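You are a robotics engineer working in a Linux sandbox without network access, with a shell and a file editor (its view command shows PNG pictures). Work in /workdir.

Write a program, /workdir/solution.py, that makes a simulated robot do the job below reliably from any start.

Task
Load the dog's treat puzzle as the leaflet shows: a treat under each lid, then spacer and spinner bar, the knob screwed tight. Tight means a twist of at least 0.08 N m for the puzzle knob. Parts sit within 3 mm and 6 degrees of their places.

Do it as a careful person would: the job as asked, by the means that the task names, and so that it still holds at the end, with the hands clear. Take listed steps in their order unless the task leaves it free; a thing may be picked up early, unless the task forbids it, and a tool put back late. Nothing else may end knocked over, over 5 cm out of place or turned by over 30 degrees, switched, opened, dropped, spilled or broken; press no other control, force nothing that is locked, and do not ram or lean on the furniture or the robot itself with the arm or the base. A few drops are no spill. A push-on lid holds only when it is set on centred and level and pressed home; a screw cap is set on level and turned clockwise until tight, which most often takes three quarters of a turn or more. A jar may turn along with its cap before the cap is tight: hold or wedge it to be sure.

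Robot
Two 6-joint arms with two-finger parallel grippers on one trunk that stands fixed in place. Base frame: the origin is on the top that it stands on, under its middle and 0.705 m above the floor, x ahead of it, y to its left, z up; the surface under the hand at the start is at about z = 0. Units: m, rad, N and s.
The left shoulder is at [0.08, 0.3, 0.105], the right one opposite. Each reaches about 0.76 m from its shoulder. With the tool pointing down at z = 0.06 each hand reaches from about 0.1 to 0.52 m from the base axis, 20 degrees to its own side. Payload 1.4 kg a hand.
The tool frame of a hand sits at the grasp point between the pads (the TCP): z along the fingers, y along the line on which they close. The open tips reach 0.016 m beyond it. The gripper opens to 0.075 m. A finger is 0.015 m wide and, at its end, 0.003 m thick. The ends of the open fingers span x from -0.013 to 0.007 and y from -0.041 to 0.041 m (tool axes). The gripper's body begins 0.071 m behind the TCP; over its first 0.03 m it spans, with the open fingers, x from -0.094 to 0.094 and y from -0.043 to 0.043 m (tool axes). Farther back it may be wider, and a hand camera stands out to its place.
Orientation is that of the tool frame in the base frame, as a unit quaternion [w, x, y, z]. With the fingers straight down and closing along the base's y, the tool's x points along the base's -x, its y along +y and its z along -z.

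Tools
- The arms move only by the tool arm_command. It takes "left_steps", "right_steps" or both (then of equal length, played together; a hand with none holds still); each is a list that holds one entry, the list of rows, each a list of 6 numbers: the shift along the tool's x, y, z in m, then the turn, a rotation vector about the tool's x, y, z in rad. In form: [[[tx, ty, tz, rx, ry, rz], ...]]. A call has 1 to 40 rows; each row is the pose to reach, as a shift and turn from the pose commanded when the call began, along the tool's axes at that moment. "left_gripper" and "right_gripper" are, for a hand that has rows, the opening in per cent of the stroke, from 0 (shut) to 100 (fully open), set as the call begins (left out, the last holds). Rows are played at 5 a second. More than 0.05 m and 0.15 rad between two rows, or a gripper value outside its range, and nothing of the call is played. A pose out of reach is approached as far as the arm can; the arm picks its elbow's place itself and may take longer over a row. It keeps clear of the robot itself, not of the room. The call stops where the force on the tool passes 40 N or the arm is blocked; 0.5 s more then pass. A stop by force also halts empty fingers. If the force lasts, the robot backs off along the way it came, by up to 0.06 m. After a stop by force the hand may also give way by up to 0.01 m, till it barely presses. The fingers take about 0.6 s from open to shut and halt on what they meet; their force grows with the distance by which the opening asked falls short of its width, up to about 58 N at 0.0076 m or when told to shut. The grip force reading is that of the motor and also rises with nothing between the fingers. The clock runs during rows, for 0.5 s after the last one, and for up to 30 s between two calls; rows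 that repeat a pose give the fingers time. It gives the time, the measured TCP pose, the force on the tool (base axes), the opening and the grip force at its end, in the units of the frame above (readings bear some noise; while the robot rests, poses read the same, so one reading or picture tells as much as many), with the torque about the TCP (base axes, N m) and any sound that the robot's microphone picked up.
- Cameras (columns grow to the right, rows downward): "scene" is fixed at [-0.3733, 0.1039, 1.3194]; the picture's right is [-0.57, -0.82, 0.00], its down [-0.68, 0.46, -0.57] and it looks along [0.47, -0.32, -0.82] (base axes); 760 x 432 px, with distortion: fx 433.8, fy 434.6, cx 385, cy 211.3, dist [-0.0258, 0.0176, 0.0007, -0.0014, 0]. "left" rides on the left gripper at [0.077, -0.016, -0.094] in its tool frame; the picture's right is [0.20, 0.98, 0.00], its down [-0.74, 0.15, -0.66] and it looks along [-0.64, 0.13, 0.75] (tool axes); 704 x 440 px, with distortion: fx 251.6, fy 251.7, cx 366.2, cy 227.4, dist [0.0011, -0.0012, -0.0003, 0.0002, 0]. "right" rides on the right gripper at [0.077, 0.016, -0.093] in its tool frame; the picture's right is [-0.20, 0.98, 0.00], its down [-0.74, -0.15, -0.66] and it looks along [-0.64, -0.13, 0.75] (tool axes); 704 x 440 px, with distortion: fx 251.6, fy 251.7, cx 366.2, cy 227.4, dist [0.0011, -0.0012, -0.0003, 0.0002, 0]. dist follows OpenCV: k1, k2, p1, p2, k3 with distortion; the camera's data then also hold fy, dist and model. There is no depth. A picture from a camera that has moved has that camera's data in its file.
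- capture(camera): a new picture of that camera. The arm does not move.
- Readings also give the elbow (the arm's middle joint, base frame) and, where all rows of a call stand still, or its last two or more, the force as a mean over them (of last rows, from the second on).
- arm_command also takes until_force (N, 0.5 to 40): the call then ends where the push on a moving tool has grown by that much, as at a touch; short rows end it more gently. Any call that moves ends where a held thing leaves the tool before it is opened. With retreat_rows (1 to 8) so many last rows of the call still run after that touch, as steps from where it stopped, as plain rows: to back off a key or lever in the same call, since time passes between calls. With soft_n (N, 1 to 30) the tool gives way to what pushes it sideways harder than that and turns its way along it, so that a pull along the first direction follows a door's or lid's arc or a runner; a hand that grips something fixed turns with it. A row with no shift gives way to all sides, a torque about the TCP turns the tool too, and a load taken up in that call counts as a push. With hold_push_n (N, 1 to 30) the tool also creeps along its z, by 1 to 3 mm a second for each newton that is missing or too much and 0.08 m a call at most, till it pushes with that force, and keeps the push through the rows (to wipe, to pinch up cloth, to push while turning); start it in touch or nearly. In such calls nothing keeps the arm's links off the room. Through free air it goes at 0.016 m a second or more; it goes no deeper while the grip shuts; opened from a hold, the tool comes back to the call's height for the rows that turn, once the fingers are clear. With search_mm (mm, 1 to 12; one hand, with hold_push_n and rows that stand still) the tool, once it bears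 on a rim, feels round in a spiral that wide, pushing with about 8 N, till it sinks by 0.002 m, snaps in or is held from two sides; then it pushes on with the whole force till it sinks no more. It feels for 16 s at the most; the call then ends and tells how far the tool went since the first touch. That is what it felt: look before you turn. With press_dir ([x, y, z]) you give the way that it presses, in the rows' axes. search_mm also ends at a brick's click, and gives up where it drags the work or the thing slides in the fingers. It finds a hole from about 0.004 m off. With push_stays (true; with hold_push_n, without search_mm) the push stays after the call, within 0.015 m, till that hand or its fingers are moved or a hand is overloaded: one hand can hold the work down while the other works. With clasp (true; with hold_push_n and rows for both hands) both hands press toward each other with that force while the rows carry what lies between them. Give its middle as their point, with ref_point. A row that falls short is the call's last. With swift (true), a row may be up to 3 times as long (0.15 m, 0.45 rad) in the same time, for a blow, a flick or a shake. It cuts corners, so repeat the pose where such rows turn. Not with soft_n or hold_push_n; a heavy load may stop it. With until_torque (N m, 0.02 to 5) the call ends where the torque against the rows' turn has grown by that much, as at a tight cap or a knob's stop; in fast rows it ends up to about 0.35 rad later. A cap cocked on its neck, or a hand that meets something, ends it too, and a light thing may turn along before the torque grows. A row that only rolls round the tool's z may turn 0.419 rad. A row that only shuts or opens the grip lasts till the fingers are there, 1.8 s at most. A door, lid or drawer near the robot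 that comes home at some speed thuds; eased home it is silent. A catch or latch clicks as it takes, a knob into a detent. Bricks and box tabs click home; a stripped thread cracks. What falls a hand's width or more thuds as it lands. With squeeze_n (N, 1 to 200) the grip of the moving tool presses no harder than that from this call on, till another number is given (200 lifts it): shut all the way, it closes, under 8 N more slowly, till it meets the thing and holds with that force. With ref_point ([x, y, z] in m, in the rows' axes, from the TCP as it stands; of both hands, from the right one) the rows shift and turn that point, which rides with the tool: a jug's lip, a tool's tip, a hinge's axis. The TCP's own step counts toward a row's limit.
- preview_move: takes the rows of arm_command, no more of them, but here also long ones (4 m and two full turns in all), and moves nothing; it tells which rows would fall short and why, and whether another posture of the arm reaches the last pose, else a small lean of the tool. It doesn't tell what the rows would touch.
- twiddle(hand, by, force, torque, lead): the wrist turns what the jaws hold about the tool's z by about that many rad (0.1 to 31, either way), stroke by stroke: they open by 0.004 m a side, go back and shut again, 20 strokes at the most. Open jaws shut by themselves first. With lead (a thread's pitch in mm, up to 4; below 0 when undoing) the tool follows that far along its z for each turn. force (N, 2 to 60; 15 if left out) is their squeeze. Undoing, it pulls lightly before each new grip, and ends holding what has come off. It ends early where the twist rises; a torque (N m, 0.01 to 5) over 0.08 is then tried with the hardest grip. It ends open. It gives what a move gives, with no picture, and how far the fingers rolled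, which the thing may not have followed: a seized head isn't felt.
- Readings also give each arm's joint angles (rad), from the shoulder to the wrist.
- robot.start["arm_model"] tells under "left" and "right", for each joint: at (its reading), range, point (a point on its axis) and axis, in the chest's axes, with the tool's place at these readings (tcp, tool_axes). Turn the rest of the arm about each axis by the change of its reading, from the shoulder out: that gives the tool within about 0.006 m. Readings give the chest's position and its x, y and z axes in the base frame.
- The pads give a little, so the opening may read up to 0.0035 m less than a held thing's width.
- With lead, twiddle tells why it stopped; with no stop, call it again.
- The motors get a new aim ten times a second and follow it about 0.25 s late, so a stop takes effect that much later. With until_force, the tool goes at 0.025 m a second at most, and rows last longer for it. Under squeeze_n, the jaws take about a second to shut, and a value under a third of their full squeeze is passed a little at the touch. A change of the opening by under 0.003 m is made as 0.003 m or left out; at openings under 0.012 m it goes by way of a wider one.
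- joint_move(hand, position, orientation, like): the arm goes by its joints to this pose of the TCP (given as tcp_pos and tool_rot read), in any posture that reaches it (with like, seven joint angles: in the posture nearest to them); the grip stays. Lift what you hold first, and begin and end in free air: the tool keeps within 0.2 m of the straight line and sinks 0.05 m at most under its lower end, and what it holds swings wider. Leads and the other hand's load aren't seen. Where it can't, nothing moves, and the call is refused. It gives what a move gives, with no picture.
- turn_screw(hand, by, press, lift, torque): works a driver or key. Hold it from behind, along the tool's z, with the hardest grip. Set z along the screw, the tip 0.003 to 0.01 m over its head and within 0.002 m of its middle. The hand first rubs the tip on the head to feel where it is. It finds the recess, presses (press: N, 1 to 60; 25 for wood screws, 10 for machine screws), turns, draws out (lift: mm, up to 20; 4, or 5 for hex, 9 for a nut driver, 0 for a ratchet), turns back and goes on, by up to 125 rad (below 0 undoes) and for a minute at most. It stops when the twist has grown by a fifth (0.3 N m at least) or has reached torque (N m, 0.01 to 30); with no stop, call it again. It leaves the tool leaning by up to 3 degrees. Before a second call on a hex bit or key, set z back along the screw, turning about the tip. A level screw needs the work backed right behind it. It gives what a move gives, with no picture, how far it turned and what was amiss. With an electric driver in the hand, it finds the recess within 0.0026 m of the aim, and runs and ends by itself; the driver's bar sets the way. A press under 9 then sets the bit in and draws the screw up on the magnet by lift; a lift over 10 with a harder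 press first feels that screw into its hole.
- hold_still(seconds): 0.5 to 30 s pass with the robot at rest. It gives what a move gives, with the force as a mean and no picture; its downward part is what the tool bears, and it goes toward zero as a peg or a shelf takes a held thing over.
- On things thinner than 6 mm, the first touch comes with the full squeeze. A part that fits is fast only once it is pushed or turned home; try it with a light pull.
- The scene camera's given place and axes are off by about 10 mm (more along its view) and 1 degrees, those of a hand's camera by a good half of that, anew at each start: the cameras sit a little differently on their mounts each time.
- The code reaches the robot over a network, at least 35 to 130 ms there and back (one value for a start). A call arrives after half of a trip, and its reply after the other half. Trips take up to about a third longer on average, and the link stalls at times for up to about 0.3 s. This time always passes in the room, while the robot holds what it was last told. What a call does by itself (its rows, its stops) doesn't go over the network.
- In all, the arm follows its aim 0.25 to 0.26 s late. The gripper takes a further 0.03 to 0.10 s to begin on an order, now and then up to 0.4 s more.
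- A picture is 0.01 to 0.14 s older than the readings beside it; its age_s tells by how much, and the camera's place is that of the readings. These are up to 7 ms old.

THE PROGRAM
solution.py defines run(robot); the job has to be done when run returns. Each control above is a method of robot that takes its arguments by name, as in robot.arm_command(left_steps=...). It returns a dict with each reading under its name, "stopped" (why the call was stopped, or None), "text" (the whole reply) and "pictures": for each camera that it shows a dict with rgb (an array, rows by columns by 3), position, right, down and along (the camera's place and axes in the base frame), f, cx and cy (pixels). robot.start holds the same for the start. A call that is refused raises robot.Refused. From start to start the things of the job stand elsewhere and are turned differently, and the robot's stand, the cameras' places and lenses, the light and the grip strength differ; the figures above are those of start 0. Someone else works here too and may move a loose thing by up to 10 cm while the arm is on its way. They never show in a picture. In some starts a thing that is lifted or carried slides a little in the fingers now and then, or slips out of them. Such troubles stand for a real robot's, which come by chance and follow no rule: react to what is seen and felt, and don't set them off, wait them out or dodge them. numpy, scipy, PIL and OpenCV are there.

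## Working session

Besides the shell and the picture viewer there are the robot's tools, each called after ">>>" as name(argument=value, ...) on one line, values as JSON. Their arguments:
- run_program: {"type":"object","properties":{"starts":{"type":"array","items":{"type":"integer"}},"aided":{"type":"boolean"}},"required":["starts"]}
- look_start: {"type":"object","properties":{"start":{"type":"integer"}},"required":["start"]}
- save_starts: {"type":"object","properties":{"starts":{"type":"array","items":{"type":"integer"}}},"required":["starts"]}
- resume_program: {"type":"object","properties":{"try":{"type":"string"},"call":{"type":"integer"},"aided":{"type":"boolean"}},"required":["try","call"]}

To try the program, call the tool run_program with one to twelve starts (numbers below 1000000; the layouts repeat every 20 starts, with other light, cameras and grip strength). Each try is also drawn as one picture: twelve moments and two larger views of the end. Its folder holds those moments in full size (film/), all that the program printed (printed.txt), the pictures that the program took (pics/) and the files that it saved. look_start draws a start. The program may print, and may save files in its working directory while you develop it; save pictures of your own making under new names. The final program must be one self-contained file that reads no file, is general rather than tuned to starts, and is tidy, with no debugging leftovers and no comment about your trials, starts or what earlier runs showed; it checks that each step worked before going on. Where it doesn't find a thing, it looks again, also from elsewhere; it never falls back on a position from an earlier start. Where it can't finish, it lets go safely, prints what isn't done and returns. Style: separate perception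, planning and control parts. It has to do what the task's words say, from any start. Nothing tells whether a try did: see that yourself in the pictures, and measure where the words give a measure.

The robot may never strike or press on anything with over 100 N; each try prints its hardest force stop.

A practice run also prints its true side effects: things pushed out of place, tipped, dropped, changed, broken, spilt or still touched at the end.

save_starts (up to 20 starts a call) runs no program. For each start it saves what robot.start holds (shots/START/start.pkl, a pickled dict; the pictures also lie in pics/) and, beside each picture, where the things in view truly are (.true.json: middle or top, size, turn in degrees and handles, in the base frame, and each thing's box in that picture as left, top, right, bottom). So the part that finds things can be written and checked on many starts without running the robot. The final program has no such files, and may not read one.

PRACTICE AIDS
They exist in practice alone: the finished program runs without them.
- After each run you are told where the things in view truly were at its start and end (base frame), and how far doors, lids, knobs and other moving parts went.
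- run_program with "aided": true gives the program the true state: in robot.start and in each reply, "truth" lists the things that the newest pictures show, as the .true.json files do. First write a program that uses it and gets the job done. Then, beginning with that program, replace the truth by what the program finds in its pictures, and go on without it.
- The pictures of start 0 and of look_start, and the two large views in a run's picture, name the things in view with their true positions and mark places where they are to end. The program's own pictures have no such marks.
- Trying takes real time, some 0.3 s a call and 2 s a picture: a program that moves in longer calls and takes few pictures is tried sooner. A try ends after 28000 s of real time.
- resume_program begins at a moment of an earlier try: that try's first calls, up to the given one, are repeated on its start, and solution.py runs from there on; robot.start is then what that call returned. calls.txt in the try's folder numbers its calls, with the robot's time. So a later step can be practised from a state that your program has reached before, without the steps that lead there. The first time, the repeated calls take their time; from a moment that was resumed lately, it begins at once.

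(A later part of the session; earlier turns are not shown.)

```bash
cd /workdir && cat src/70_job.py
```

```text
# ----------------------------------------------------------------------------
# Control: the job
# ----------------------------------------------------------------------------

class GiveUp(Exception):
    """The job cannot be finished."""


class Job:
    ATTEMPTS = 12
    STROKES = 20
    SEATED = 0.12           # N m: the rise of the twist that ends a stroke with the knob
    TIGHT = 0.15            # N m: the least twist that the knob must then bear, well over the 0.08 asked
    HOVER = 13 * MM         # how high over its entry a part is first brought
    # Stations (azimuth, radius, height, lean) from which each hand first looks round, and further ones.
    SURVEY = [(70, 0.22, 0.24, 28), (15, 0.22, 0.24, 28), (-40, 0.22, 0.24, 28),
              (-45, 0.15, 0.14, 4), (15, 0.15, 0.14, 4), (75, 0.15, 0.14, 4)]
    SECOND_SURVEY = [(40, 0.2, 0.26, 34), (-12, 0.2, 0.26, 34), (-62, 0.2, 0.26, 34), (-20, 0.2, 0.18, 12)]

    def __init__(self, robot):
        self.robot, self.scene = robot, Scene(robot.start)
        self.arms = {side: Arm(robot, self.scene.calibration, side) for side in SIDES}
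        self.planner = Planner(self.scene, lambda side: self.arms[side].tool)
        self.to_do = list(STEPS)
        self.busy = None            # the arm that is not parked
        self.upset = False          # whether that arm has yet to recover from a setback
        self.view = None            # the latest picture
        self.source = None          # the tool's pose at the latest grasp
        self.last_seen = {}         # where each kind of part was last sought
        self.astray = Counter()     # how many parts of each kind were picked up but not put down as intended

    # Getting about

    def travel(self, side, tool, opening=None):
        """Bring a hand to a pose by a clear way, after parking the other one; an empty hand may take an opening."""
        arm = self.arms[side]
        if self.busy not in (None, arm):
            self.park()
        self.busy, arm.trim = arm, np.zeros(6)
        goal, opening = self.scene.calibration.joints(side, tool), None if arm.load else opening
        path = None if np.isnan(goal).any() else self.planner.route(side, arm.joints, goal, arm.opening, arm.load)
        if path is not None:
            arm.follow(path, 0.75 if arm.load else 1.0,
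                       **(arm.fingers(opening) if opening and opening < arm.opening else {}))
        if path is None or pose_gap(arm.tool, tool) > 0.015:
            self.planner.barred.append((side, tool))
            raise Setback("the hand cannot get there")
        if arm.unsure:
            arm.sync()
        if opening and opening > arm.opening + 3 * MM:
            arm.let_go(opening)
        return arm

    def park(self):
        self.travel(self.busy.side, self.planner.parked(self.busy.side))
        self.busy = None

    def look(self, arm):
        """Take a picture, and see in it where the hand and what it holds truly are."""
        if arm.load and not arm.holds:
            raise Setback(f"the {arm.load.kind.name} has slipped out")
        view = self.view = arm.snapshot()
        self.scene.locate(view)
        arm.trust(view)
        if arm.load:
            self.scene.track_load(view)
        return view

    def look_at(self, point, distance, sides=SIDES):
        """Go and look at a point; None if no hand can."""
        choice = self.planner.lookout(point, distance, sides)
        return choice and self.look(self.travel(*choice, LOOKOUT_OPENING))

    def views_of(self, task):
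        """The latest picture and, as far as they are asked for, others of the task's place."""
        yield self.view
        for distance in (0.17, 0.2):
            view = self.look_at((self.scene.puzzle @ task.place)[:3, 3], distance)
            if view:
                yield view

    # Finding things

    def draw_in(self):
        """Bring both hands up and in from wherever they start, and park them."""
        for side, arm in self.arms.items():
            x, y, _ = arm.tool[:3, 3] - arm.model.base
            azimuth = np.degrees(np.arctan2(y if side == "left" else -y, x))
            poses = [self.planner.station(side, azimuth, 0.25, 0.2, 20), self.planner.parked(side)]
            arm.sync()
            arm.follow(self.scene.calibration.joints(side, np.array(poses)))

    def look_round(self, side, stations):
        """Pictures from those of the stations that the hand can get to."""
        views = []
        for station in stations:
            try:
                views.append(self.travel(side, self.planner.station(side, *station)).snapshot())
            except Setback:
                self.recover()
        return views

    def survey(self):
        """Look round with both hands: calibrate the cameras and the arms, and find the puzzle and the parts."""
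        scene, views = self.scene, []
        for stations in (self.SURVEY, self.SECOND_SURVEY):
            for side in SIDES[::-1]:
                new = self.look_round(side, stations)
                views += new
                for view in new:
                    view.cast = self.arms[side].cast = colour_cast(new)
                    scene.learn_seat(view)
            if any(scene.find_puzzle(view) for view in sorted(views, key=lambda view: abs(view.eye[1]))):
                break
        else:
            raise GiveUp("the puzzle is nowhere to be seen")
        for view in views * 2:
            if not view.located:
                scene.locate(view)
        for side in SIDES:
            if sum(view.located for view in views if view.side == side) < 2:
                self.look_at(scene.puzzle[:3, 3], 0.3, [side])
        scene.stage = scene.puzzle
        for view in views:
            scene.aim(view)
            scene.floor.add(view)
        for view in views:
            scene.scan(view)

    def find(self, kind):
        """A loose part of this kind that a close look has shown."""
        scene = self.scene
        places = self.planner.search_places(self.last_seen.get(kind, scene.puzzle[:3, 3]))
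        while places:
            things = [thing for thing in scene.ranked(kind) if thing.evidence > 0.25 + 0.05 * thing.tries]
            for thing in things[:scene.missing(kind)]:
                if thing.seen_in and thing.evidence > SURE:
                    return thing
            if things:
                things[0].tries += 1
                view = self.look_at(things[0].place, 0.15 + 0.02 * min(things[0].tries, 3))
            else:
                view = self.look_at(places.pop(0), 0.27)
            if view:
                scene.scan(view, strayed=+self.astray)
        raise GiveUp(f"no {kind.name} is to be found")

    # Picking up and setting down

    def hover(self, thing, task):
        """Choose a grasp and hold a hand over it, till a look from there bears it out. Returns the arm and the plan."""
        for looks in range(5):
            plan = self.planner.transfer(thing, task, 0.4 * 2 ** looks)
            if plan is None:
                thing.seen_in = None
                raise Setback(f"no grasp suits the {thing.kind.name}")
            arm, above = self.arms[plan.side], backed(plan.tool, APPROACH)
            if looks and pose_gap(above, arm.tool) < 0.03:
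                return arm, plan
            view = self.look(self.travel(plan.side, above, thing.kind.width + GRIP_ROOM))
            self.scene.scan(view)
            if thing.seen_in is not view:
                thing.seen_in = None
                self.planner.barred.append((plan.side, plan.tool))
                raise Setback(f"the {thing.kind.name} is not where it was")
        raise Setback(f"the {thing.kind.name} looks different each time")

    def pick(self, thing, task):
        """Take a part in hand. Returns the arm and the plan."""
        kind, self.last_seen[thing.kind] = thing.kind, thing.place
        arm, plan = self.hover(thing, task)
        above, expected = backed(plan.tool, APPROACH), thing.place
        arm.glide([above, plan.tool] if pose_gap(above, arm.tool) > 6 * MM else [plan.tool], 0.4)
        self.scene.scan(self.look(arm), [kind])
        if gap_xy(thing.place, expected) > 10 * MM:
            raise Setback(f"the {kind.name} has moved")
        tool, part = shifted([plan.tool, plan.part], thing.place - expected)
        arm.reach(tool, 1.5 * MM, 2)
        if pose_gap(arm.tool, tool) > 8 * MM:
            self.planner.barred.append((arm.side, tool))
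            raise Setback(f"the hand does not get to the {kind.name}")
        arm.grip(kind.squeeze)
        if not -5 * MM < arm.opening - kind.width < 7 * MM:
            thing.seen_in, thing.evidence, thing.tries = None, 0.8 * thing.evidence, thing.tries + 1
            raise Setback(f"the fingers did not close on the {kind.name}")
        self.source, self.astray[kind] = arm.tool, self.astray[kind] + 1
        arm.load = self.scene.picked(thing, inverse(arm.tool) @ part, arm.side)
        arm.glide([shifted(arm.tool, 4 * MM * UP), backed(arm.tool, APPROACH)], 0.4)
        self.look(arm)
        return arm, plan

    def release(self, arm, room, rise=3 * MM):
        """Open the fingers by this much, draw back, first straight up, and look."""
        arm.let_go(arm.opening + room)
        above = shifted(arm.tool, rise * UP)
        arm.glide([above, backed(above, APPROACH - rise)], 0.4, touching=True)
        return self.look(arm)

    def set_down(self, arm, part, level):
        """Put the held part on a flat spot, and see how it has come to lie."""
        kind = arm.load.kind
        self.last_seen[kind] = part[:3, 3]
        self.look(self.travel(arm.side, backed(part @ inverse(arm.load.pose), 0.025)))
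        arm.glide([shifted(part, -2 * MM * UP) @ inverse(arm.load.pose)], 0.2, touching=True)
        self.scene.expect(kind, pose(turn_z(yaw_of(part)), np.r_[part[:2, 3], level + kind.foot]))
        self.astray[kind] -= 1
        self.scene.scan(self.release(arm, GRIP_ROOM))

    # Fitting a part

    def aimed(self, goal, height):
        return shifted(self.scene.puzzle @ goal, height * UP)

    def height_over(self, arm, goal):
        return (arm.tool @ arm.load.pose)[2, 3] - self.aimed(goal, 0.0)[2, 3]

    def present(self, arm, task):
        """Bring the held part over its place. Returns the pose in the puzzle's frame that it is to get."""
        scene, kind, height = self.scene, task.kind, task.entry + self.HOVER
        for tries in range(3):
            goals = self.aimed(task.place @ symmetries(kind), task.release)
            best = self.planner.best_goal(arm.side, arm.load, goals, height - task.release)
            if best is None:
                raise Setback(f"the {kind.name} cannot be fitted as it is held")
            goal = task.place @ symmetries(kind)[best]
            view = self.look(self.travel(arm.side, self.aimed(goal, height) @ inverse(arm.load.pose)))
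            if view.located or tries:
                if pose_gap(arm.tool @ arm.load.pose, self.aimed(goal, height)) < 0.012:
                    arm.offset = -arm.trim
                    return goal
            elif not scene.find_puzzle(view):
                view = self.look_at(scene.puzzle[:3, 3], 0.3, [arm.side])
                if not (view and (view.located or scene.find_puzzle(view))):
                    break
        raise Setback("the puzzle is not where it was")

    def line_up(self, arm, goal, height, tolerance):
        """Hold the part at this height over its goal, correcting by sight till it is within the tolerance."""
        for tries in range(4):
            arm.settle(self.aimed(goal, height) @ inverse(arm.load.pose))
            self.look(arm)
            arm.note_miss()
            miss = step_between(arm.tool @ arm.load.pose, self.aimed(goal, height))
            if np.hypot(*miss[:2]) < tolerance + 0.15 * MM * tries and np.linalg.norm(miss[3:]) < 0.03:
                return

    def drop_in(self, arm, task, goal):
        """Let a treat go as low in its well as the fingers reach."""
        self.line_up(arm, goal, task.entry + 5 * MM, 1.5 * MM)
        sink = self.planner.sink(task, self.aimed(goal, task.release) @ inverse(arm.load.pose), arm.opening + 6 * MM)
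        arm.descend(self.height_over(arm, goal) - task.release + sink, 0.2)
        self.release(arm, 5 * MM, sink + 3 * MM)

    def engage(self, arm, task, goal):
        """Get a part started on the post or in its well. Returns the height to which it has been pushed."""
        depth, is_lid = min(task.entry + 2 * MM, 14 * MM), task.kind in LIDS.values()
        started = task.entry - (2 * MM if task.kind is KNOB else min(task.entry, depth) / 2)
        for aside in self.planner.PECKS:
            aim = shifted(goal, (inverse(self.scene.puzzle) @ arm.tool)[:3, :2] @ aside * [1, 1, 0])
            self.line_up(arm, aim, task.entry + 3.5 * MM, 0.7 * MM)
            arm.descend(self.height_over(arm, goal) - task.entry + depth)
            for radius in [0.0, *(self.planner.CIRCLES if is_lid else ())]:
                if radius:
                    arm.rub(radius)
                located, height = self.look(arm).located, self.height_over(arm, goal)
                if height < started:
                    return task.entry - depth
            if located and not is_lid and abs(height - task.entry) < 6 * MM:
                arm.load.felt(arm.tool[2, :3], task.entry - 0.6 * MM - height)
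        raise Setback(f"the {task.name} does not go in")

    def slide_home(self, arm, task, goal):
        """Put a lid in its well, or a part on the post, and press it lightly on its seat."""
        height = self.engage(arm, task, goal)
        for depth in (3 * MM, 15 * MM):
            arm.descend(height + depth, 0.2)
            height = -depth
            self.look(arm)
            if self.height_over(arm, goal) < 2.5 * MM:
                break
        if self.height_over(arm, goal) > 5 * MM:
            raise Setback(f"the {task.name} sticks")
        if task.kind in (SPACER, BAR):
            self.scene.put(task)
        self.release(arm, 12 * MM)

    def start_thread(self, arm, task, goal):
        """Set the knob on the post and turn it till it withstands a light pull."""
        for _ in range(4):
            self.engage(arm, task, goal)
            self.scene.put(task)
            angles = np.linspace(0.0, min(arm.model.limits[5, 1] - 0.3 - arm.angles[5], 2.6), 12)[1:]
            arm.twist(self.planner.wound(shifted(arm.tool, -3 * MM * UP), angles), self.TIGHT)
            self.look(arm)
            low, height = arm.tool, self.height_over(arm, goal)
            arm.glide([shifted(low, 9 * MM * UP)], 0.2, touching=True)
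            self.look(arm)
            if self.height_over(arm, goal) < height + 4.5 * MM:
                arm.glide([low], 0.2, touching=True)
                self.release(arm, GRIP_ROOM)
                return
            del self.scene.fitted[task]
            goal = self.present(arm, task)
        raise Setback("the knob does not take the thread")

    def install(self, arm, task):
        """Fit the held part in its place, and check that it sits there."""
        goal = self.present(arm, task)
        self.last_seen[task.kind] = self.aimed(goal, 0.0)[:3, 3]
        self.scene.calibration.loosen_puzzle(0.3 * MM, 0.1)
        {TREAT: self.drop_in, KNOB: self.start_thread}.get(task.kind, self.slide_home)(arm, task, goal)
        if task not in self.scene.fitted and not self.sits(task):
            raise Setback(f"the {task.name} is not in its place")
        self.scene.put(task)
        self.astray[task.kind] -= 1

    def sits(self, task):
        """Whether the task's part is to be seen in its place."""
        return any(self.scene.shows_in_place(view, task) for view in self.views_of(task))

    def lose(self, task):
        """Note that a part which was thought to be fitted is not."""
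        del self.scene.fitted[task]
        self.astray[task.kind] += 1
        self.last_seen[task.kind] = self.aimed(task.place, 0.0)[:3, 3]
        return Setback(f"the {task.name} has left its place")

    # The spinner bar and the knob, once they are on the post

    def straighten(self, task):
        """Turn the bar till it lies as in the leaflet."""
        scene = self.scene
        for _ in range(4):
            yaws = (scene.bar_yaw(view, task) for view in self.views_of(task))
            yaw = next((yaw for yaw in yaws if yaw is not None), None)
            if yaw is None:
                raise self.lose(task)
            places = pose(turn_z(np.linspace(yaw, 0.0, 9))) @ task.place
            scene.fitted[task] = places[0]
            if abs(yaw) < np.radians(3.0):
                return
            choice = self.planner.spin(*scene.puzzle @ places[::8])
            if choice is None:
                raise GiveUp("no hand can turn the spinner bar")
            side, grips = choice[0], places @ choice[1]
            arm = self.travel(side, backed(scene.puzzle @ grips[0], 0.03), BAR.width + GRIP_ROOM)
            self.look(arm)
            arm.glide(scene.puzzle @ grips[:1], 0.4)
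            arm.grip(8.0)
            arm.glide(scene.puzzle @ grips[1:], 0.3, touching=True)
            scene.fitted[task] = task.place
            self.release(arm, GRIP_ROOM)
        raise Setback("the spinner bar does not stay straight")

    def firm_twist(self, arm):
        """Twist the knob on in a firm grip, which slips well before anything else gives; tell whether it is tight."""
        arm.grip(25.0)
        torques = []
        for tool in self.planner.wound(arm.tool, np.linspace(0.08, 0.26, 4)):
            arm.glide([tool], 0.4, touching=True)
            torques.append(arm.reply[arm.side + "_wrist_torque"][2])
        return np.mean(torques) > self.TIGHT

    def tighten(self, task):
        """Screw the knob down, stroke by stroke, till it is tight on its seat."""
        scene, opening = self.scene, KNOB.width + GRIP_ROOM
        strokes = {side: self.planner.stroke(side, scene.puzzle @ task.place) for side in SIDES}
        side = min(SIDES, key=lambda side: strokes[side][1] - (self.arms[side] is self.busy))
        stroke, height = inverse(scene.puzzle) @ strokes[side][0], (scene.fitted[task] - task.place)[2, 3]
        arm = self.travel(side, self.aimed(stroke[0], 0.035), opening)
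        for count in range(self.STROKES):
            seen = scene.knob_height(self.look(arm), task)
            height = np.clip(height if seen is None else (height + seen) / 2, 0.0, task.entry)
            scene.fitted[task] = shifted(task.place, height * UP)
            arm.reach(self.aimed(stroke[0], height), 2 * MM, 2)
            arm.grip(14.0)
            if abs(arm.opening - KNOB.width) > 4 * MM:
                raise self.lose(task)
            height = max(height - 0.7 * MM, 0.0)
            stopped = arm.twist(self.aimed(stroke[1:], height), self.SEATED)
            if (stopped or count > 12) and self.firm_twist(arm):
                self.release(arm, GRIP_ROOM)
                break
            arm.let_go(opening)
            behind = stroke[:np.argmin(pose_gap(self.aimed(stroke, height), arm.tool)) + 1]
            arm.glide(self.aimed(behind[::-1], height), 1.0)
        else:
            raise GiveUp("the knob does not get tight")
        if all((scene.knob_height(view, task) or 0.0) > 3.5 * MM for view in self.views_of(task)):
            raise GiveUp("the knob jams above its seat")

    # The whole

    def recover(self):
        """After a setback, get the busy hand into free air and put down what it still holds."""
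        arm, scene = self.busy, self.scene
        if arm is not None:
            if arm.load:
                arm.grip(arm.load.kind.squeeze)
                if not arm.holds:
                    scene.dropped(arm.load.kind, arm.tool[:3, 3])
                    self.last_seen[arm.load.kind] = arm.tool[:3, 3]
            if not arm.holds or not scene.missing(arm.load.kind):
                arm.let_go(max(arm.opening, 0.02) + 8 * MM)
            arm.glide(self.planner.way_out(arm.side, arm.tool, arm.opening, arm.load), 0.4, touching=True)
            arm.sync()
            if scene.stage is not None:
                scene.scan(self.look(arm), strayed=() if arm.load else +self.astray)
            if arm.load:
                back = self.source @ arm.load.pose
                self.set_down(arm, *self.planner.put_aside(arm.side, arm.load, arm.tool)
                              or (back, apply(back, arm.load.kind.shape.corners)[:, 2].min()))
        self.upset = False

    def persist(self, action, task):
        """Try an action till it tells that it is done, recovering from setbacks."""
        for _ in range(self.ATTEMPTS):
            try:
                if self.upset:
                    self.recover()
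                if action(task):
                    return
            except Setback:
                self.upset = True
        raise GiveUp(f"the {task.name} would not go in its place")

    def advance(self, task):
        """Take a step of the leaflet on as far as one grasp gets it; tell whether it is done."""
        scene, kind = self.scene, task.kind
        if self.astray[kind] and task not in scene.fitted and self.sits(task):
            scene.put(task)
        if task not in scene.fitted:
            arm, plan = self.pick(self.find(kind), task)
            if plan.level is not None:
                self.set_down(arm, plan.goal, plan.level)
                return False
            self.install(arm, task)
        if kind is BAR:
            self.straighten(task)
        if kind is KNOB:
            self.tighten(task)
        return True

    def recheck(self, task):
        """Make sure that a lid or the bar has stayed in its place, and put it back if not."""
        if task.kind is not BAR and task in self.scene.fitted and not self.sits(task):
            raise self.lose(task)
        return self.advance(task)

    def load_puzzle(self):
        self.draw_in()
        self.survey()
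        for task in STEPS:
            self.persist(self.advance, task)
            self.to_do.remove(task)
        for task in [task for task in STEPS if task.kind in (*LIDS.values(), BAR)]:
            self.to_do = [task]
            self.persist(self.recheck, task)

    def clear_hands(self):
        """Put down whatever is still held, and park."""
        for _ in range(3):
            try:
                if self.upset:
                    self.recover()
                if self.busy:
                    self.park()
                return
            except (Setback, self.robot.Refused):
                self.upset = True
        print("Not done: a hand could not be brought clear.")


def run(robot):
    job = Job(robot)
    try:
        job.load_puzzle()
    except (GiveUp, Setback, robot.Refused) as reason:
        job.upset = True
        print(f"Stopped: {reason}. Not done: {', '.join(task.name for task in job.to_do)}.")
    job.clear_hands()
```

```bash
cd /workdir && cat src/40_scene.py src/37_search.py
```

```text
# ----------------------------------------------------------------------------
# Perception: what stands where
# ----------------------------------------------------------------------------

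SEARCH_AREA = np.array([0.32, 0.6])     # half sizes of the area round the puzzle in which parts are sought
CLOSE = 0.23                            # a look from nearer than this is a close one
SURE = 0.4                              # the support with which a match is believed


@dataclass(eq=False)
class Thing:
    """A part that lies about."""

    kind: Kind
    pose: np.ndarray
    spread: np.ndarray
    sighting: np.ndarray = None     # the pose before it is taken to rest on something
    evidence: float = 0.0
    seen_in: View = None            # the latest close look that showed it well
    tries: int = 0                  # how often a hand has gone to look at it, or has failed to grip it

    @property
    def place(self):
        return self.pose[:3, 3]


class Load:
    """A held part. A Kalman filter tracks its pose in the tool's frame, and how far pictures misjudge that."""

    CREEP = spread_of(0.1 * MM, 0.15)
    SLIDE = spread_of([2 * MM, 0.3 * MM, 3 * MM], [1.0, 8.0, 2.0])
    SEEN = np.c_[np.eye(6), np.eye(6)]

    def __init__(self, kind, held, tilt, eye):
        sight, (depth, skew) = unit(held[:3, 3] - eye), kind.misjudged
        bias = turned_spread(held[:3, :3], spread_of(0.15 * MM, [skew, skew, 0.5]))
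        bias[:3, :3] += depth ** 2 * np.outer(sight, sight)
        grasped = turned_spread(held[:3, :3], spread_of(0.0, [tilt, tilt, 10.0])) + spread_of([MM, 0.4 * MM, MM], 0.0)
        self.kind, self.pose, self.bias = kind, held, np.zeros(6)
        self.spread, self.noise = block_diag(grasped, bias), bias / 4 + spread_of(0.1 * MM, 0.3)

    @property
    def apparent(self):
        """The pose that a picture should show, and its covariance."""
        return nudged(self.pose, self.bias), self.SEEN @ self.spread @ self.SEEN.T + self.noise

    def weight(self, slope, information):
        return np.linalg.solve(np.eye(len(slope)) + information @ slope @ self.spread @ slope.T, information)

    def update(self, slope, information, step):
        gain = self.spread @ slope.T @ self.weight(slope, information)
        change, self.spread = gain @ step, self.spread - gain @ slope @ self.spread
        self.pose, self.bias = nudged(self.pose, change[:6]), self.bias + change[6:]

    def seen(self, frame, information):
        """Take in a picture's match; one that surprises means that the part has slid."""
        step = step_between(self.apparent[0], frame)
        information = np.linalg.solve(np.eye(6) + information @ self.noise, information)
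        self.spread[:6, :6] += self.CREEP
        if step @ self.weight(self.SEEN, information) @ step > 16.0:
            self.spread[:6, :6] += self.SLIDE
        self.update(self.SEEN, information, step)

    def felt(self, up, rise):
        """Take in a touch which shows the part to be this much higher; up is in the tool's axes."""
        self.update(np.r_[up, np.zeros(9)][None], np.array([[(0.7 * MM) ** -2]]), np.array([rise]))


class Snapshot(View):
    """A hand camera's picture, with the state of that hand."""

    def __init__(self, picture, cast, side, joints, opening, load):
        super().__init__(picture, None, cast)
        self.side, self.joints, self.load = side, joints, load
        self.opening = FULL_OPENING if opening > FULL_OPENING - 1 * MM else round(opening, 3)
        self.tool, self.located = None, False


class Floor:
    """A map of where the pictures have shown the bare table, and where a white board."""

    CELL = 5 * MM
    CORNER = np.array([-0.1, -0.95])

    def __init__(self):
        cells = np.moveaxis(np.mgrid[:160, :380], 0, -1) * self.CELL + self.CORNER
        self.points = np.dstack([cells, np.full(cells.shape[:2], BOARD_HEIGHT / 2)])
        self.votes = np.zeros(cells.shape[:2] + (3,))

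    def add(self, view):
        pixels = view.project(self.points)
        seen = view.frames(pixels) & (gap_xy(self.points, view.eye) < 2.2 * view.eye[2])
        column, row = np.moveaxis(np.where(seen[..., None], pixels, 0).astype(int), -1, 0)
        seen &= view.open_pixels()[row, column]
        weight = seen * np.minimum(0.015 / np.sum((self.points - view.eye) ** 2, axis=-1), 0.4)
        tones = view.colours(pixels)
        votes = np.dstack([np.ones(seen.shape), TABLE.likeness(tones), WHITE.likeness(tones)])
        self.votes += weight[..., None] * (votes - self.votes)

    def shares(self, points):
        """How much each point has looked like the table, and how much like a board."""
        cells = np.round((points[..., :2] - self.CORNER) / self.CELL).astype(int)
        votes = self.votes[tuple(np.moveaxis(np.clip(cells, 0, np.array(self.votes.shape[:2]) - 1), -1, 0))]
        return votes[..., 1] / (votes[..., 0] + 0.005), votes[..., 2] / (votes[..., 0] + 0.005)

    def height(self, points):
        table, board = self.shares(points)
        return BOARD_HEIGHT * (board > 0.7 * table + 0.05)


class Scene:
    """All that is known about the things, kept up to date from the hand cameras' pictures."""

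    def __init__(self, start):
        self.calibration, self.floor = Calibration(start), Floor()
        self.stage = None       # where the puzzle first stood; the leaflet and the boards stand round that
        self.candidates = []    # what looks like the parts that still lie about
        self.fitted = {}        # by task, the poses in the puzzle's frame of the parts that are in it

    @property
    def puzzle(self):
        return self.calibration.puzzle

    def missing(self, kind):
        return sum(task.kind is kind and task not in self.fitted for task in STEPS)

    def put(self, task):
        """Note that the task's part is in the puzzle."""
        self.fitted[task] = shifted(task.place, (task.kind is KNOB) * task.release * UP)
        middle = (self.puzzle @ task.place)[:3, 3]
        self.candidates = [thing for thing in self.candidates
                           if thing.kind is not task.kind or gap_xy(thing.place, middle) > 20 * MM]

    def expect(self, kind, frame):
        """Note that a part should have come to lie at about this pose."""
        self.candidates.append(Thing(kind, frame, spread_of(8 * MM, 15.0), frame, 0.5))

    def dropped(self, kind, point):
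        """Note that a part has fallen from this point."""
        level = PUZZLE_HEIGHT if self.over_puzzle(point[None])[0] else self.floor.height(point)
        self.expect(kind, pose(pos=np.r_[point[:2], level + kind.foot]))

    def picked(self, thing, held, side):
        """Note that a part at this pose in the tool's frame has been gripped, and return it as a load."""
        self.candidates = [other for other in self.candidates if other is not thing]
        held = shifted(held, -apply(held, [thing.kind.hold * UP])[0] * [0, 1, 0])     # the fingers centre it
        return Load(thing.kind, held, 1.0 if tilt_of(thing.pose) < 0.03 else 5.0, self.calibration.seat(side)[:3, 3])

    def ranked(self, kind):
        return sorted((thing for thing in self.candidates if thing.kind is kind), key=lambda thing: -thing.evidence)

    def loose(self):
        return [thing for kind in KINDS for thing in self.ranked(kind)[:self.missing(kind)]]

    def over_puzzle(self, points, margin=0.0):
        return np.all(np.abs(apply(inverse(self.puzzle), points)[..., :2]) < BLOCK.corners[:, :2].max(0) + margin, -1)

    def aim(self, view, camera=None):
        """Give a picture its camera's pose, and the things that may hide others in it."""
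        view.camera = self.calibration.camera(view.side, view.joints) if camera is None else camera
        view.tool = view.camera @ inverse(self.calibration.seat(view.side))
        view.screens = [(gripper(view.opening), view.tool)]
        if view.load:
            view.screens.append((view.load.kind.shape, view.tool @ view.load.pose))
        if self.stage is not None:
            view.screens += [(PUZZLE, self.puzzle), (LEAFLET, self.stage)]
            view.screens += [(task.kind.shape, self.puzzle @ place) for task, place in self.fitted.items()]

    def learn_seat(self, view):
        """Refine how the camera sits on the hand, from the fingers in its picture."""
        def measure(tool, spread):
            match = fit(view, gripper(view.opening), tool, spread)
            return match if match.support > SURE else None

        self.aim(view)
        self.calibration.learn_seat(view.side, view.joints, measure)

    def find_puzzle(self, view):
        """Search a whole picture for the puzzle, and go by what it shows if it is there."""
        self.aim(view)
        view.screens = view.screens[:2 if view.load else 1]
        search = spread_of([12 * MM, 12 * MM, 2 * MM], [0.5, 0.5, 5.0])
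        matches = [fit(view, PUZZLE, guess, search + self.calibration.doubt(view.side, view.joints, guess))
                   for guess in guess_puzzle(view)]
        best = max(matches, key=lambda match: match.support * match.count, default=None)
        if best is None or best.support < 0.65 or best.count < 80 or best.share < 0.4:
            return False
        self.calibration.place_puzzle(best.pose)
        self.calibration.learn_arm(view.side, view.joints, lambda *_: best)
        if self.stage is None:
            self.stage = self.puzzle
        return True

    def locate(self, view):
        """Refine the calibration and this picture's camera pose on the puzzle, if that shows."""
        def measure(puzzle, spread):
            match = fit(view, PUZZLE, puzzle, 2 * spread)
            if match.support < 0.7:
                wider = fit(view, PUZZLE, puzzle, 2 * spread + spread_of(3 * MM, 0.7))
                match = wider if wider.support > match.support + 0.05 else match
            return match if match.support > 0.55 and match.count > 50 else None

        self.aim(view)
        camera = self.calibration.learn_arm(view.side, view.joints, measure)
        self.aim(view, camera)
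        view.located = camera is not None

    def searchable(self, points):
        inside = np.all(np.abs(apply(inverse(self.stage), points)[:, :2]) < SEARCH_AREA, axis=1)
        for arm in self.calibration.arms.values():
            inside &= np.any(np.abs(points - arm.base)[:, :2] > [0.045, 0.11], axis=1)
        return inside & (gap_xy(points, np.zeros(2)) > 0.06)

    def scan(self, view, kinds=KINDS, strayed=()):
        """Take in the loose parts that a picture shows, and doubt those that it should show.

        The kinds that have strayed are also sought on top of the puzzle."""
        self.floor.add(view)
        plans = [(Plan(view, BOARD_HEIGHT / 2 + 13.5 * MM, 3 * MM, allowed=self.searchable), BOARD_HEIGHT / 2)]
        if strayed and view.located:
            plans += [(Plan(view, PUZZLE_HEIGHT + 13.5 * MM, 3 * MM, allowed=self.over_puzzle, own=PUZZLE),
                       PUZZLE_HEIGHT)]
        for kind in filter(self.missing, kinds):
            known = [thing for thing in self.ranked(kind) if view.shows(thing.place[None])[0]]
            matches = [self.follow(view, thing) for thing in known]
            matches += [self.examine(view, kind, place, yaw, level) for plan, level in plans[:1 + (kind in strayed)]
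                        for place, yaw in guess_parts(plan, kind, self.missing(kind) + 2)]
            apart, shown = max(0.8 * kind.width, 0.7 * np.abs(kind.patch).max()), []
            taken = [(self.puzzle @ place)[:3, 3] for task, place in self.fitted.items()
                     if task.kind is kind or (kind is SPACER and task.kind is not TREAT)]
            for match in sorted(matches, key=lambda match: -match.support * np.sqrt(match.share)):
                if all(gap_xy(match.pose[:3, 3], spot) > apart for spot in taken):
                    taken.append(match.pose[:3, 3])
                    shown.append(self.record(view, kind, match, apart))
            for thing in known:
                thing.evidence *= 1.0 if thing in shown else 0.6
        self.candidates = [thing for thing in self.candidates if thing.evidence > 0.15]

    def follow(self, view, thing):
        return fit(view, thing.kind.shape, thing.pose, spread_of(4 * MM, 6.0))

    def examine(self, view, kind, place, yaw, level):
        """The best match of a part that a patch at this place may belong to."""
        ray = (place - view.eye) / (place[2] - view.eye[2])
        place = view.eye + ray * (kind.foot + level - view.eye[2])
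        height = (5 * MM) ** 2 + self.calibration.doubt(view.side, view.joints, pose(pos=place))[2, 2]
        doubt = np.outer(ray, ray) * height + np.diag([5 * MM, 5 * MM, 2 * MM]) ** 2
        match = fit_part(view, kind, place, doubt, postures(kind, yaw))
        if kind in LIDS.values():
            match.support = max(match.support, 0.35)    # nothing else on the table has a lid's colour
        return match

    def record(self, view, kind, match, apart):
        """Add a match to what is known of the part at that place, and return that part."""
        distance = np.linalg.norm(match.pose[:3, 3] - view.eye)
        weight = np.clip((0.16 / distance) ** 2, 0.25, 0.8) * match.share
        thing = next((thing for thing in self.ranked(kind) if gap_xy(thing.place, match.pose[:3, 3]) < apart), None)
        start, spread = match.pose, spread_of(8 * MM, 15.0)
        if thing is None:
            thing = Thing(kind, start, spread, start, 0.8 * match.support * np.sqrt(match.share))
            self.candidates.append(thing)
        else:
            thing.evidence += weight * (match.support - thing.evidence)
            if match.support < SURE or match.share < 0.5 or (thing.seen_in and distance > CLOSE):
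                return thing
            earlier, doubt = pose(start[:3, :3], thing.sighting[:3, 3]), spread.copy()
            doubt[:3, :3] = thing.spread[:3, :3]
            if blend(earlier, doubt, match)[2] < 16.0:
                start, spread = earlier, doubt
        thing.sighting, thing.spread, _ = blend(start, spread, match)
        thing.spread = thing.spread + spread_of(1.0 * MM + distance / 300, 1.5 + 5 * distance)
        thing.pose = self.rested(thing, (1.0 if view.located else 2.5) * MM)
        if match.support >= SURE and match.share >= 0.5 and distance < CLOSE:
            thing.seen_in = view
        return thing

    def rested(self, thing, leeway):
        """The likeliest pose of a sighted part, given that it rests on the table, a board or the puzzle.

        The leeway is how far the arm's calibration may be wrong about heights."""
        frame, kind = thing.sighting, thing.kind
        if self.over_puzzle(frame[None, :3, 3])[0]:
            levels = [(PUZZLE_HEIGHT, 1.0)]
        else:
            around = frame[:2, 3] + ring(min(np.abs(kind.patch).max(), 26 * MM) + 15 * MM, 16)
            table, board = (share.mean() + 0.02 for share in self.floor.shares(around))
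            levels = [(0.0, table / (table + board)), (BOARD_HEIGHT, board / (table + board))]
        options = [(30.0, frame)]
        for level, chance in levels:
            upright = pose(turn_z(yaw_of(frame)), np.r_[frame[:2, 3], level + kind.foot])
            leaning = shifted(frame, (level - apply(frame, kind.shape.corners)[:, 2].min()) * UP)
            for rest, doubt, rarity in [(upright, spread_of([9, 9, leeway], [0.3, 0.3, 999]), 0.0),
                                        (leaning, spread_of([9, 9, leeway + MM], 999), 9.0)]:
                found, _, surprise = blend(frame, thing.spread, Match(rest, np.linalg.inv(doubt)))
                options.append((surprise + rarity - 2 * np.log(chance), found))
        return min(options, key=lambda option: option[0])[1]

    def track_load(self, view):
        """Refine the pose of the held part from a picture; tell whether it showed."""
        load, rot = view.load, view.tool[:3, :3]
        start, spread = load.apparent
        start, shape = view.tool @ start, load.kind.shape
        match = fit(view, shape, start, turned_spread(rot, spread + Load.SLIDE / 2))
        if match.support < 0.55:
            wider = fit(view, shape, start, turned_spread(rot, spread + 5 * Load.SLIDE))
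            match = wider if wider.support > match.support + 0.08 else match
        if match.support < SURE:
            return False
        load.seen(inverse(view.tool) @ match.pose, turned_spread(rot.T, match.information))
        self.aim(view, view.camera)
        return True

    def measure(self, view, kind, place, spin=4.0):
        """Match a part that should lie at this place in the puzzle's frame; the match's pose is in that frame."""
        match = fit(view, kind.shape, self.puzzle @ place, spread_of([2 * MM, 2 * MM, 3 * MM], [4.0, 4.0, spin]))
        match.pose = inverse(self.puzzle) @ match.pose
        return match

    def shows_treat(self, view, task):
        """Whether a treat is to be seen through the mouth of the task's well."""
        points = task.place[:3, 3] + at_height(np.mgrid[-30:30, -30:30].reshape(2, -1).T * MM, TREAT.foot)
        eye = apply(inverse(self.puzzle), [view.eye])[0]
        mouth = points + (eye - points) * points[:, 2:] / (points[:, 2:] - eye[2])
        inside = np.maximum(task.cavity.distance(points), task.cavity.distance(mouth)) < -1 * MM
        points = apply(self.puzzle, points)
        treat = BROWN.likeness(view.colours(view.project(points))) > 0.7
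        return np.sum(treat & inside & view.shows(points, PUZZLE)) > 100

    def shows_in_place(self, view, task):
        """Whether a picture shows the task's part in the puzzle."""
        if task.kind is TREAT:
            return self.shows_treat(view, task)
        if task.kind in (BAR, KNOB):
            return (self.bar_yaw if task.kind is BAR else self.knob_height)(view, task) is not None
        match = self.measure(view, task.kind, task.place)
        shift, spin = step_between(task.place, match.pose).reshape(2, 3)
        return (match.support > 0.5 and match.share > 0.3 and np.hypot(*shift[:2]) < 2.5 * MM and shift[2] < 3 * MM
                and np.linalg.norm(spin[:3 if task.kind.turns else 2]) < np.radians(5.0))

    def bar_yaw(self, view, task):
        """By how much the bar on the post is turned out of its place; None if the picture does not show it there."""
        best = self.measure(view, BAR, self.fitted.get(task, task.place))
        if best.support < 0.55:
            matches = [self.measure(view, BAR, pose(turn_z(yaw)) @ task.place, 8.0) for yaw in YAWS[:len(YAWS) // 2]]
            best = max([best] + matches, key=lambda match: match.support)
        if best.support < SURE or best.share < 0.3 or np.linalg.norm((best.pose - task.place)[:3, 3]) > 6 * MM:
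            return None
        return wrap(yaw_of(best.pose) - yaw_of(task.place), np.pi)

    def knob_height(self, view, task):
        """How far the knob on the post stands above its seat; None if the picture does not show it there."""
        place = self.fitted.get(task, shifted(task.place, task.release * UP))
        match = max((self.measure(view, KNOB, pose(turn_z(yaw)) @ place, 8.0) for yaw in YAWS[:2]),
                    key=lambda match: match.support)
        if match.support < SURE or match.share < 0.3:
            return None
        middle = match.pose[:3, 3]
        sight = middle - apply(inverse(self.puzzle), [view.eye])[0]
        return middle[2] - sight[2] * (middle[:2] @ sight[:2]) / (sight[:2] @ sight[:2]) - task.place[2, 3]


# ----------------------------------------------------------------------------
# Perception: searching a picture for a thing
# ----------------------------------------------------------------------------

class Plan:
    """A picture laid out on a level plane, as if seen from above."""

    def __init__(self, view, height, cell, reach=0.45, allowed=None, own=None):
        ticks = np.arange(-reach, reach, cell)
        points = np.stack(np.meshgrid(view.eye[0] + ticks, view.eye[1] + ticks, [height]), axis=-1)[:, :, 0]
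        pixels = view.project(points)
        seen = view.frames(pixels) & (gap_xy(points, view.eye) < min(reach, 2.6 * (view.eye[2] - height)))
        column, row = np.where(seen[..., None], pixels, 0).astype(int).transpose(2, 0, 1)
        seen &= view.open_pixels(own)[row, column]
        if allowed:
            seen[seen] = allowed(points[seen])
        left, top, width, depth = cv2.boundingRect(seen.astype(np.uint8))
        window = np.s_[max(top - 8, 0):top + depth + 8, max(left - 8, 0):left + width + 8]
        self.cell, self.points, self.seen = cell, points[window], seen[window]
        self.tones = view.colours(pixels[window])

    def stamp(self, outlines, yaw, half):
        """A mask of the outlines (in metres) turned by yaw, on a square of cells round the origin."""
        mask = np.zeros((2 * half + 1, 2 * half + 1), np.uint8)
        for outline in outlines:
            corners = outline @ turn_z(yaw)[:2, :2].T / self.cell + half
            cv2.fillConvexPoly(mask, np.round(corners * 16).astype(np.int32), 1, shift=4)
        return mask.astype(np.float32)

    def peaks(self, scores, yaws, radius, count):
        """The best local maxima of a stack of score maps: (score, place, yaw)."""
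        best = scores.max(axis=0)
        top = cv2.dilate(best, np.ones((2 * int(radius / self.cell) + 1,) * 2, np.uint8))
        rows, columns = np.nonzero((best >= top) & (best > 0))
        order = np.argsort(-best[rows, columns])[:count]
        return [(best[r, c], self.points[r, c], yaws[scores[:, r, c].argmax()])
                for r, c in zip(rows[order], columns[order])]


def guess_puzzle(view):
    """Poses at which the puzzle's top would cover its colour in the picture, the likeliest first."""
    plan = Plan(view, PUZZLE_HEIGHT, 6 * MM, reach=0.55)
    beech = ((BEECH.likeness(plan.tones) - 0.5) * plan.seen).astype(np.float32)
    holes = [(middle + ring(*outline)) * MM for middle, *outline in WELLS.values()]
    yaws, scores = np.radians(np.arange(-90, 90, 6)), []
    for yaw in yaws:
        stamp = (2 * plan.stamp([oblong(0.1, 0.12)], yaw, 36) - plan.stamp([oblong(0.135, 0.155)], yaw, 36)
                 - 2 * plan.stamp(holes, yaw, 36))
        scores.append(cv2.filter2D(beech, -1, stamp, borderType=cv2.BORDER_CONSTANT))
    return [pose(turn_z(yaw + flip), place) for _, place, yaw in plan.peaks(np.array(scores), yaws, 0.03, 3)
            for flip in (0.0, np.pi)]


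def guess_parts(plan, kind, count):
    """Patches of the kind's size and colour that stand out from what is round them: (place, yaw)."""
    colour, (saturation, hue) = kind.shape.solids[0].colour, kind.paint
    shade = plan.tones[..., 0] - np.clip(plan.tones[..., 0], *colour.lightness)
    tint = plan.tones[..., 1:] @ turn_z(np.radians(hue))[:2, :2] - [saturation, 0.0]
    near = plan.seen / (1.0 + (shade / 10.0) ** 2 + (tint[..., 0] / 18.0) ** 2 + (tint[..., 1] / 10.0) ** 2)
    near, like = near.astype(np.float32), (plan.seen * colour.likeness(plan.tones)).astype(np.float32)
    radii = np.linalg.norm(kind.patch, axis=1)
    yaws = [0.0] if len(kind.patch) > 4 else np.arange(0.0, np.pi - 0.01, min(0.4, 0.012 / radii[0]))
    half, scores = int((radii[0] + 0.016) / plan.cell), []
    for yaw in yaws:
        inner = plan.stamp([kind.patch], yaw, half)
        outer = cv2.dilate(inner, cv2.getStructuringElement(cv2.MORPH_ELLIPSE, (9, 9)))
        inner, outer = inner / inner.sum(), outer / outer.sum()
        mean, square, rise, fill = (cv2.filter2D(image, -1, stamp) for image, stamp in
                                    [(near, outer), (near ** 2, outer), (near, inner - outer), (like, inner)])
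        usual = np.sqrt((np.maximum(square - mean ** 2, 0.0) + 0.002) * (inner.max() / outer.max() - 1.0))
        scores.append((rise / usual - 0.3) * (fill > 0.3))
    return [(place, yaw) for _, place, yaw in plan.peaks(np.array(scores), yaws, 0.014, count)]


def postures(kind, yaw):
    """Ways in which a part may lie whose patch points along yaw, each with the doubt in its angles."""
    if kind is BAR:
        return [(turn_z(yaw), [5.0, 5.0, 5.0])]
    if kind is SPACER:
        return [(np.eye(3), [3.0, 3.0, 1.0]), (turn_z(yaw) @ turn([0.0, np.pi / 2, 0.0]), [10.0, 10.0, 20.0])]
    if kind is KNOB:
        tipped = [turn_z(k * np.pi / 2) @ turn([0.0, 0.75, 0.0]) for k in range(4)]
        return [(rot, [15.0, 15.0, 25.0]) for rot in [np.eye(3)] + tipped]
    yaws = np.arange(0.0, 360.0 / kind.turns, 30.0) if kind.turns else [0.0]
    return [(turn_z(np.radians(angle)), [13.0, 13.0, 12.0]) for angle in yaws]


def fit_part(view, kind, place, doubt, ways):
    """The best match of a part near this place, whose covariance is doubt, over the given postures."""
    matches = []
    for rot, angles in ways:
        spread = spread_of(0.0, angles)
        spread[:3, :3] = doubt
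        matches.append(fit(view, kind.shape, pose(rot, place), spread))
    return max(matches, key=lambda match: match.support)
```

```bash
cd /workdir && cat src/90_dev.py && cat dev/tr.sh && wc -l runs/012_start33/trace.txt && grep -n -i -E "setback|giveup|stopped|tighten|straighten|start_thread" runs/012_start33/trace.txt | tail -40 | cut -c1-200
```

```text
# ---- development wrapper (not part of the final program) ----
import pickle, traceback, io, time as _time
ONLY = None
LIMIT = 1500
DROPS, OFF_AIM = 2, 1.6e-3
LOG = []
NAMES = {'treat': 'dog treat', 'spacer': 'wooden spacer', 'knob': 'puzzle knob'}
class OutOfTime(BaseException): pass
class Rec:
    def __init__(s, robot):
        s.r, s.start, s.Refused, s.n, s.t, s.truth, s.cpu = robot, robot.start, robot.Refused, 0, 0.0, [], _time.process_time()
        s.spent = 0.0
    def __getattr__(s, name):
        def call(**a):
            if s.t > LIMIT: raise OutOfTime
            s.n += 1; s.spent += _time.process_time() - s.cpu
            try: r = getattr(s.r, name)(**a)
            except s.Refused as e:
                say('REFUSED', name, e); LOG.append(dict(ev='refused', n=s.n, name=name, args=a, why=str(e))); raise
            k = {x: y for x, y in r.items() if x != 'pictures'}
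            k['pictures'] = {c: {x: y for x, y in p.items() if x != 'rgb'} for c, p in r.get('pictures', {}).items()}
            LOG.append(dict(ev='call', n=s.n, name=name, args=a, reply=k))
            s.t = r.get('time', s.t)
            if name == 'capture': s.truth = r.get('truth', [])
            if r.get('stopped'): say('STOPPED', name, r['stopped'])
            s.cpu = _time.process_time()
            return r
        return call
REC = None
TRACE = []
def say(*a):
    TRACE.append(' '.join(map(str, ('%3d %3.0fs' % (REC.n, REC.t), *a))))
    if LIVE: print(TRACE[-1])
LIVE = False
def mm(v): return '[' + ' '.join('%.1f' % (1e3 * x) for x in v) + ']'
def dg(v): return '[' + ' '.join('%.1f' % np.degrees(x) for x in np.atleast_1d(v)) + ']'
def off_truth(kind, frame):
    c = [t for t in REC.truth if t['name'] == NAMES.get(kind.name, kind.name)]
    if not c: return ''
    t = min(c, key=lambda t: np.linalg.norm(np.array(t['centre']) - frame[:3, 3]))
    return 'err %s yaw %s tilt %.0f/%s' % (mm(frame[:3, 3] - t['centre']), dg(wrap(yaw_of(frame) - np.radians(t['yaw']), 2 * np.pi / kind.turns)) if kind.turns else '-', np.degrees(tilt_of(frame)), round(t.get('tilt', 0)))
def hook(cls, name, after=None, before=None):
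    f = getattr(cls, name)
    def g(*a, **k):
        if before: before(*a, **k)
        r = f(*a, **k)
        if after: after(r, *a, **k)
        return r
    setattr(cls, name, g)
def _look(v, job, arm, *a, **k):
    v.n = REC.n
    LOG.append(dict(ev='look', n=REC.n, side=arm.side, camera=v.camera, tool=v.tool, joints=v.joints, opening=v.opening, located=v.located, surprise=getattr(job.scene.calibration, 'surprise', 0), puzzle=job.scene.puzzle, trim=arm.trim,
                    load=v.load and (v.load.kind.name, v.load.pose), fitted=[(t.kind.name, p) for t, p in job.scene.fitted.items()], stage=job.scene.stage, truth=REC.truth))
def _seen(load, frame, information): LOG.append(dict(ev='seen', n=REC.n, kind=load.kind.name, raw=frame, information=information, prior=load.pose, bias=load.bias, spread=load.spread.copy()))
def _track(ok, sc, v, *a, **k):
    LOG.append(dict(ev='load', n=REC.n, ok=ok, kind=v.load.kind.name, pose=v.load.pose, spread=v.load.spread.copy()))
    P = inverse(sc.puzzle) @ v.tool @ v.load.pose
    say('  load', ok, 'loc', v.located and round(sc.calibration.surprise), 'hand', mm(v.load.pose[:3, 3]), 'bias', mm(v.load.bias[:3]), 'puz', mm(P[:3, 3]), 'tilt', dg(tilt_of(P)), 'w %.1f' % (v.opening * 1e3), off_truth(v.load.kind, v.tool @ v.load.pose))
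def _puz(sc):
    t = [t for t in REC.truth if t['name'] == 'treat puzzle']
    return 'puzzle %s %s' % (mm(sc.puzzle[:3, 3]), dg(yaw_of(sc.puzzle))) + (' true %s %s' % (t[0]['centre'][:2], t[0]['yaw']) if t else '')
def _survey(_, job):
    say('surveyed', _puz(job.scene))
    for k in KINDS: say('   ', k.name, [(mm(t.place), round(float(t.evidence), 2)) for t in job.scene.ranked(k)[:job.scene.missing(k) + 1]])
def _setback(s, *a): Exception.__init__(s, *a); say('SETBACK', *a)
def _drive(_, arm, start, rows, **k):
    LOG.append(dict(ev='follow', n=REC.n, side=arm.side, start=start, goal=arm.goal, got=arm.joints, angles=arm.angles, leads=arm.leads.copy()))
def _transfer(p, pl, th, task, *a):
    say('  plan', p and (p.side, round(float(p.cost), 1), 'lean', dg(np.arccos(min(1, -p.tool[2, 2]))), 'relay' if p.level is not None else ''), mm(th.place), 'ev %.2f' % th.evidence, off_truth(th.kind, th.pose))
def _measure(m, sc, v, kind, place, *a):
    if m.support > 0.3 or kind is not BAR: say('  measured', kind.name, 'sup %.2f share %.2f' % (m.support, m.share), mm(step_between(place, m.pose)[:3]), dg(step_between(place, m.pose)[3:]), off_truth(kind, sc.puzzle @ m.pose))
def _torque(arm): return arm.reply[arm.side + '_wrist_torque'][2]
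hook(Job, 'look', _look); hook(Scene, 'track_load', _track); hook(Load, 'seen', before=_seen); hook(Job, 'survey', _survey); hook(Arm, 'drive', _drive); hook(Planner, 'transfer', _transfer); hook(Scene, 'measure', _measure)
hook(Job, 'persist', before=lambda job, action, task: say('== TASK', action.__name__, task.name))
hook(Arm, 'grip', lambda _, arm, *a: say('  grip w %.1f f %.1f' % (arm.opening * 1e3, arm.reply[arm.side + '_finger_force'])))
hook(Arm, 'descend', lambda _, arm, d, *a: say('  descended %.1f' % (1e3 * d), 'F', arm.reply[arm.side + '_wrist_force']))
hook(Arm, 'twist', lambda r, arm, *a: say('  twist', r, 'j6 %.2f' % arm.angles[5], 'Tz', _torque(arm)))
hook(Load, 'felt', before=lambda load, up, rise: say('  PECK felt %.1f' % (1e3 * rise)))
hook(Job, 'firm_twist', lambda r, job, arm: say('  firm', r, [e['reply'][arm.side + '_wrist_torque'][2] for e in LOG if e['ev'] == 'call' and e['name'] != 'capture'][-5:]))
hook(Job, 'look_at', before=lambda job, p, d, *a: say('  look_at', mm(p), '%.2f' % d))
hook(Job, 'set_down', before=lambda job, arm, p, l: say('  set_down', mm(p[:3, 3]), dg(tilt_of(p))))
hook(Job, 'recover', before=lambda job: say('  recover'))
hook(Scene, 'shows_in_place', lambda r, sc, v, task: say('  in place', task.name, r))
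hook(Scene, 'bar_yaw', lambda r, *a: say('  bar yaw', r is not None and dg(r)))
hook(Scene, 'knob_height', lambda r, *a: say('  knob height', r is not None and mm([r])))
hook(Scene, 'find_puzzle', lambda r, sc, v: r and say('  found', _puz(sc)))
Setback.__init__ = _setback
hook(Arm, 'rub', lambda _, arm, r: say('  wiggled %.1f' % (1e3 * r), 'F', arm.reply[arm.side + '_wrist_force']))
hook(Arm, 'take', lambda r, arm, reply: r or say('  SHORT', reply['text'][reply['text'].index('out of reach') + 44:][:90].split('\n')[0]))
RNG, TO_DROP = None, []
_travel, _engage = Job.travel, Job.engage
def travel(job, side, tool, opening=None):
    arm = job.arms[side]
    if arm.load and arm.load.kind in TO_DROP:
        TO_DROP.remove(arm.load.kind); share = RNG.choice([0.0, RNG.uniform(0.05, 1.0), RNG.uniform(0.7, 1.0)])
        path = job.planner.route(side, arm.joints, job.scene.calibration.joints(side, tool), arm.opening, arm.load)
        if share and path is not None:
            rows = arm.paced(np.vstack([arm.joints, path]), 0.75); arm.drive(arm.joints, rows[:1 + int(share * len(rows))])
        say('  DROPPING', arm.load.kind.name, mm(arm.tool[:3, 3])); arm.stay(2, **arm.fingers(arm.opening + 0.008)); arm.stay(2, **arm.fingers(0.0))
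        raise Setback('dropped on purpose')
    return _travel(job, side, tool, opening)
def engage(job, arm, task, goal):
    job.planner.PECKS = Planner.PECKS.copy()
    if OFF_AIM and task.kind in LIDS.values(): job.planner.PECKS[0] = ring(OFF_AIM, 1, RNG.uniform(0, 7))[0]
    return _engage(job, arm, task, goal)
Job.travel, Job.engage = travel, engage
if ONLY: STEPS = [t for t in STEPS if any(o in t.name for o in ONLY)]
_run = run
def run(robot):
    global REC
    REC = Rec(robot)
    global RNG
    RNG = np.random.default_rng(int(robot.start['pictures']['left']['f'] * 1000))
    TO_DROP[:] = [KINDS[i] for i in RNG.choice(8, DROPS, replace=False, p=[0.16, 0.1, 0.1, 0.1, 0.1, 0.16, 0.14, 0.14])]
    try: _run(REC)
    except OutOfTime: print('OUT OF TIME')
    except Exception: print(traceback.format_exc())
    print('END %.0f s, compute %.0f s, %d setbacks, %d pecks' % (REC.t, REC.spent, sum('SETBACK' in l and 'torque' not in l for l in TRACE), sum('PECK' in l for l in TRACE)))
    open('trace.txt', 'w').write('\n'.join(TRACE) + '\n')
    start = {k: v for k, v in robot.start.items() if k != 'pictures'}
    start['pictures'] = {c: {x: y for x, y in p.items() if x != 'rgb'} for c, p in robot.start['pictures'].items()}
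    pickle.dump((start, LOG), open('log.pkl', 'wb'))
#!/bin/sh
# tr.sh RUN START FROM TO
awk -v a=$3 -v b=$4 '$1>=a && $1<=b' /workdir/runs/$(printf %03d $1)_start$2/trace.txt | sed 's/load True//; s/ bias \[[^]]*\]//' | tr -s ' ' | cut -c1-${W:-150}
380 runs/012_start33/trace.txt
71:153 243s SETBACK dropped on purpose
161:295 459s SETBACK dropped on purpose
181:316 504s SETBACK no grasp suits the knob
198:324 518s SETBACK no grasp suits the knob
217:340 552s SETBACK the hand cannot get there
```

```bash
cd /workdir && cat dev/calls.py; ls runs/012_start33 runs/012_start33/film
```

```text
import sys, pickle, numpy as np
np.set_printoptions(precision=3, suppress=True, linewidth=200)
run, start, a, b = map(int, sys.argv[1:5])
st, LOG = pickle.load(open('/workdir/runs/%03d_start%d/log.pkl' % (run, start), 'rb'))
for e in LOG:
    if a <= e['n'] <= b:
        if e['ev'] == 'follow':
            print(e['n'], ' follow', e['side'], 'goal', e['goal'], 'miss(mrad)', np.round(1e3 * (e['got'] - e['goal'])).astype(int))
        if e['ev'] == 'look':
            print(e['n'], ' look loc', e['located'], 'trim', np.round(1e3 * e['trim']).astype(int), 'tool', e['tool'][:3, 3])
        if e['ev'] == 'call' and e['name'] != 'capture':
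            r = e['reply']; side = 'left' if 'left_steps' in e['args'] or e['args'].get('hand') == 'left' else 'right'
            t = r['text'].split('\n')
            print(e['n'], e['name'], side, len(e['args'].get(side + '_steps', [[]])[0]), 'pos', r[side + '_tcp_pos'], 'F', r[side + '_wrist_force'], [l for l in t if ':' not in l[:22]][:2])
runs/012_start33:
calls.txt
film
film.png
log.pkl
pics
printed.txt
solution.py
trace.txt

runs/012_start33/film:
00_0s.png
01_38s.png
02_83s.png
03_143s.png
04_207s.png
05_289s.png
06_398s.png
07_551s.png
08_722s.png
09_906s.png
10_1062s.png
11_1215s.png
```

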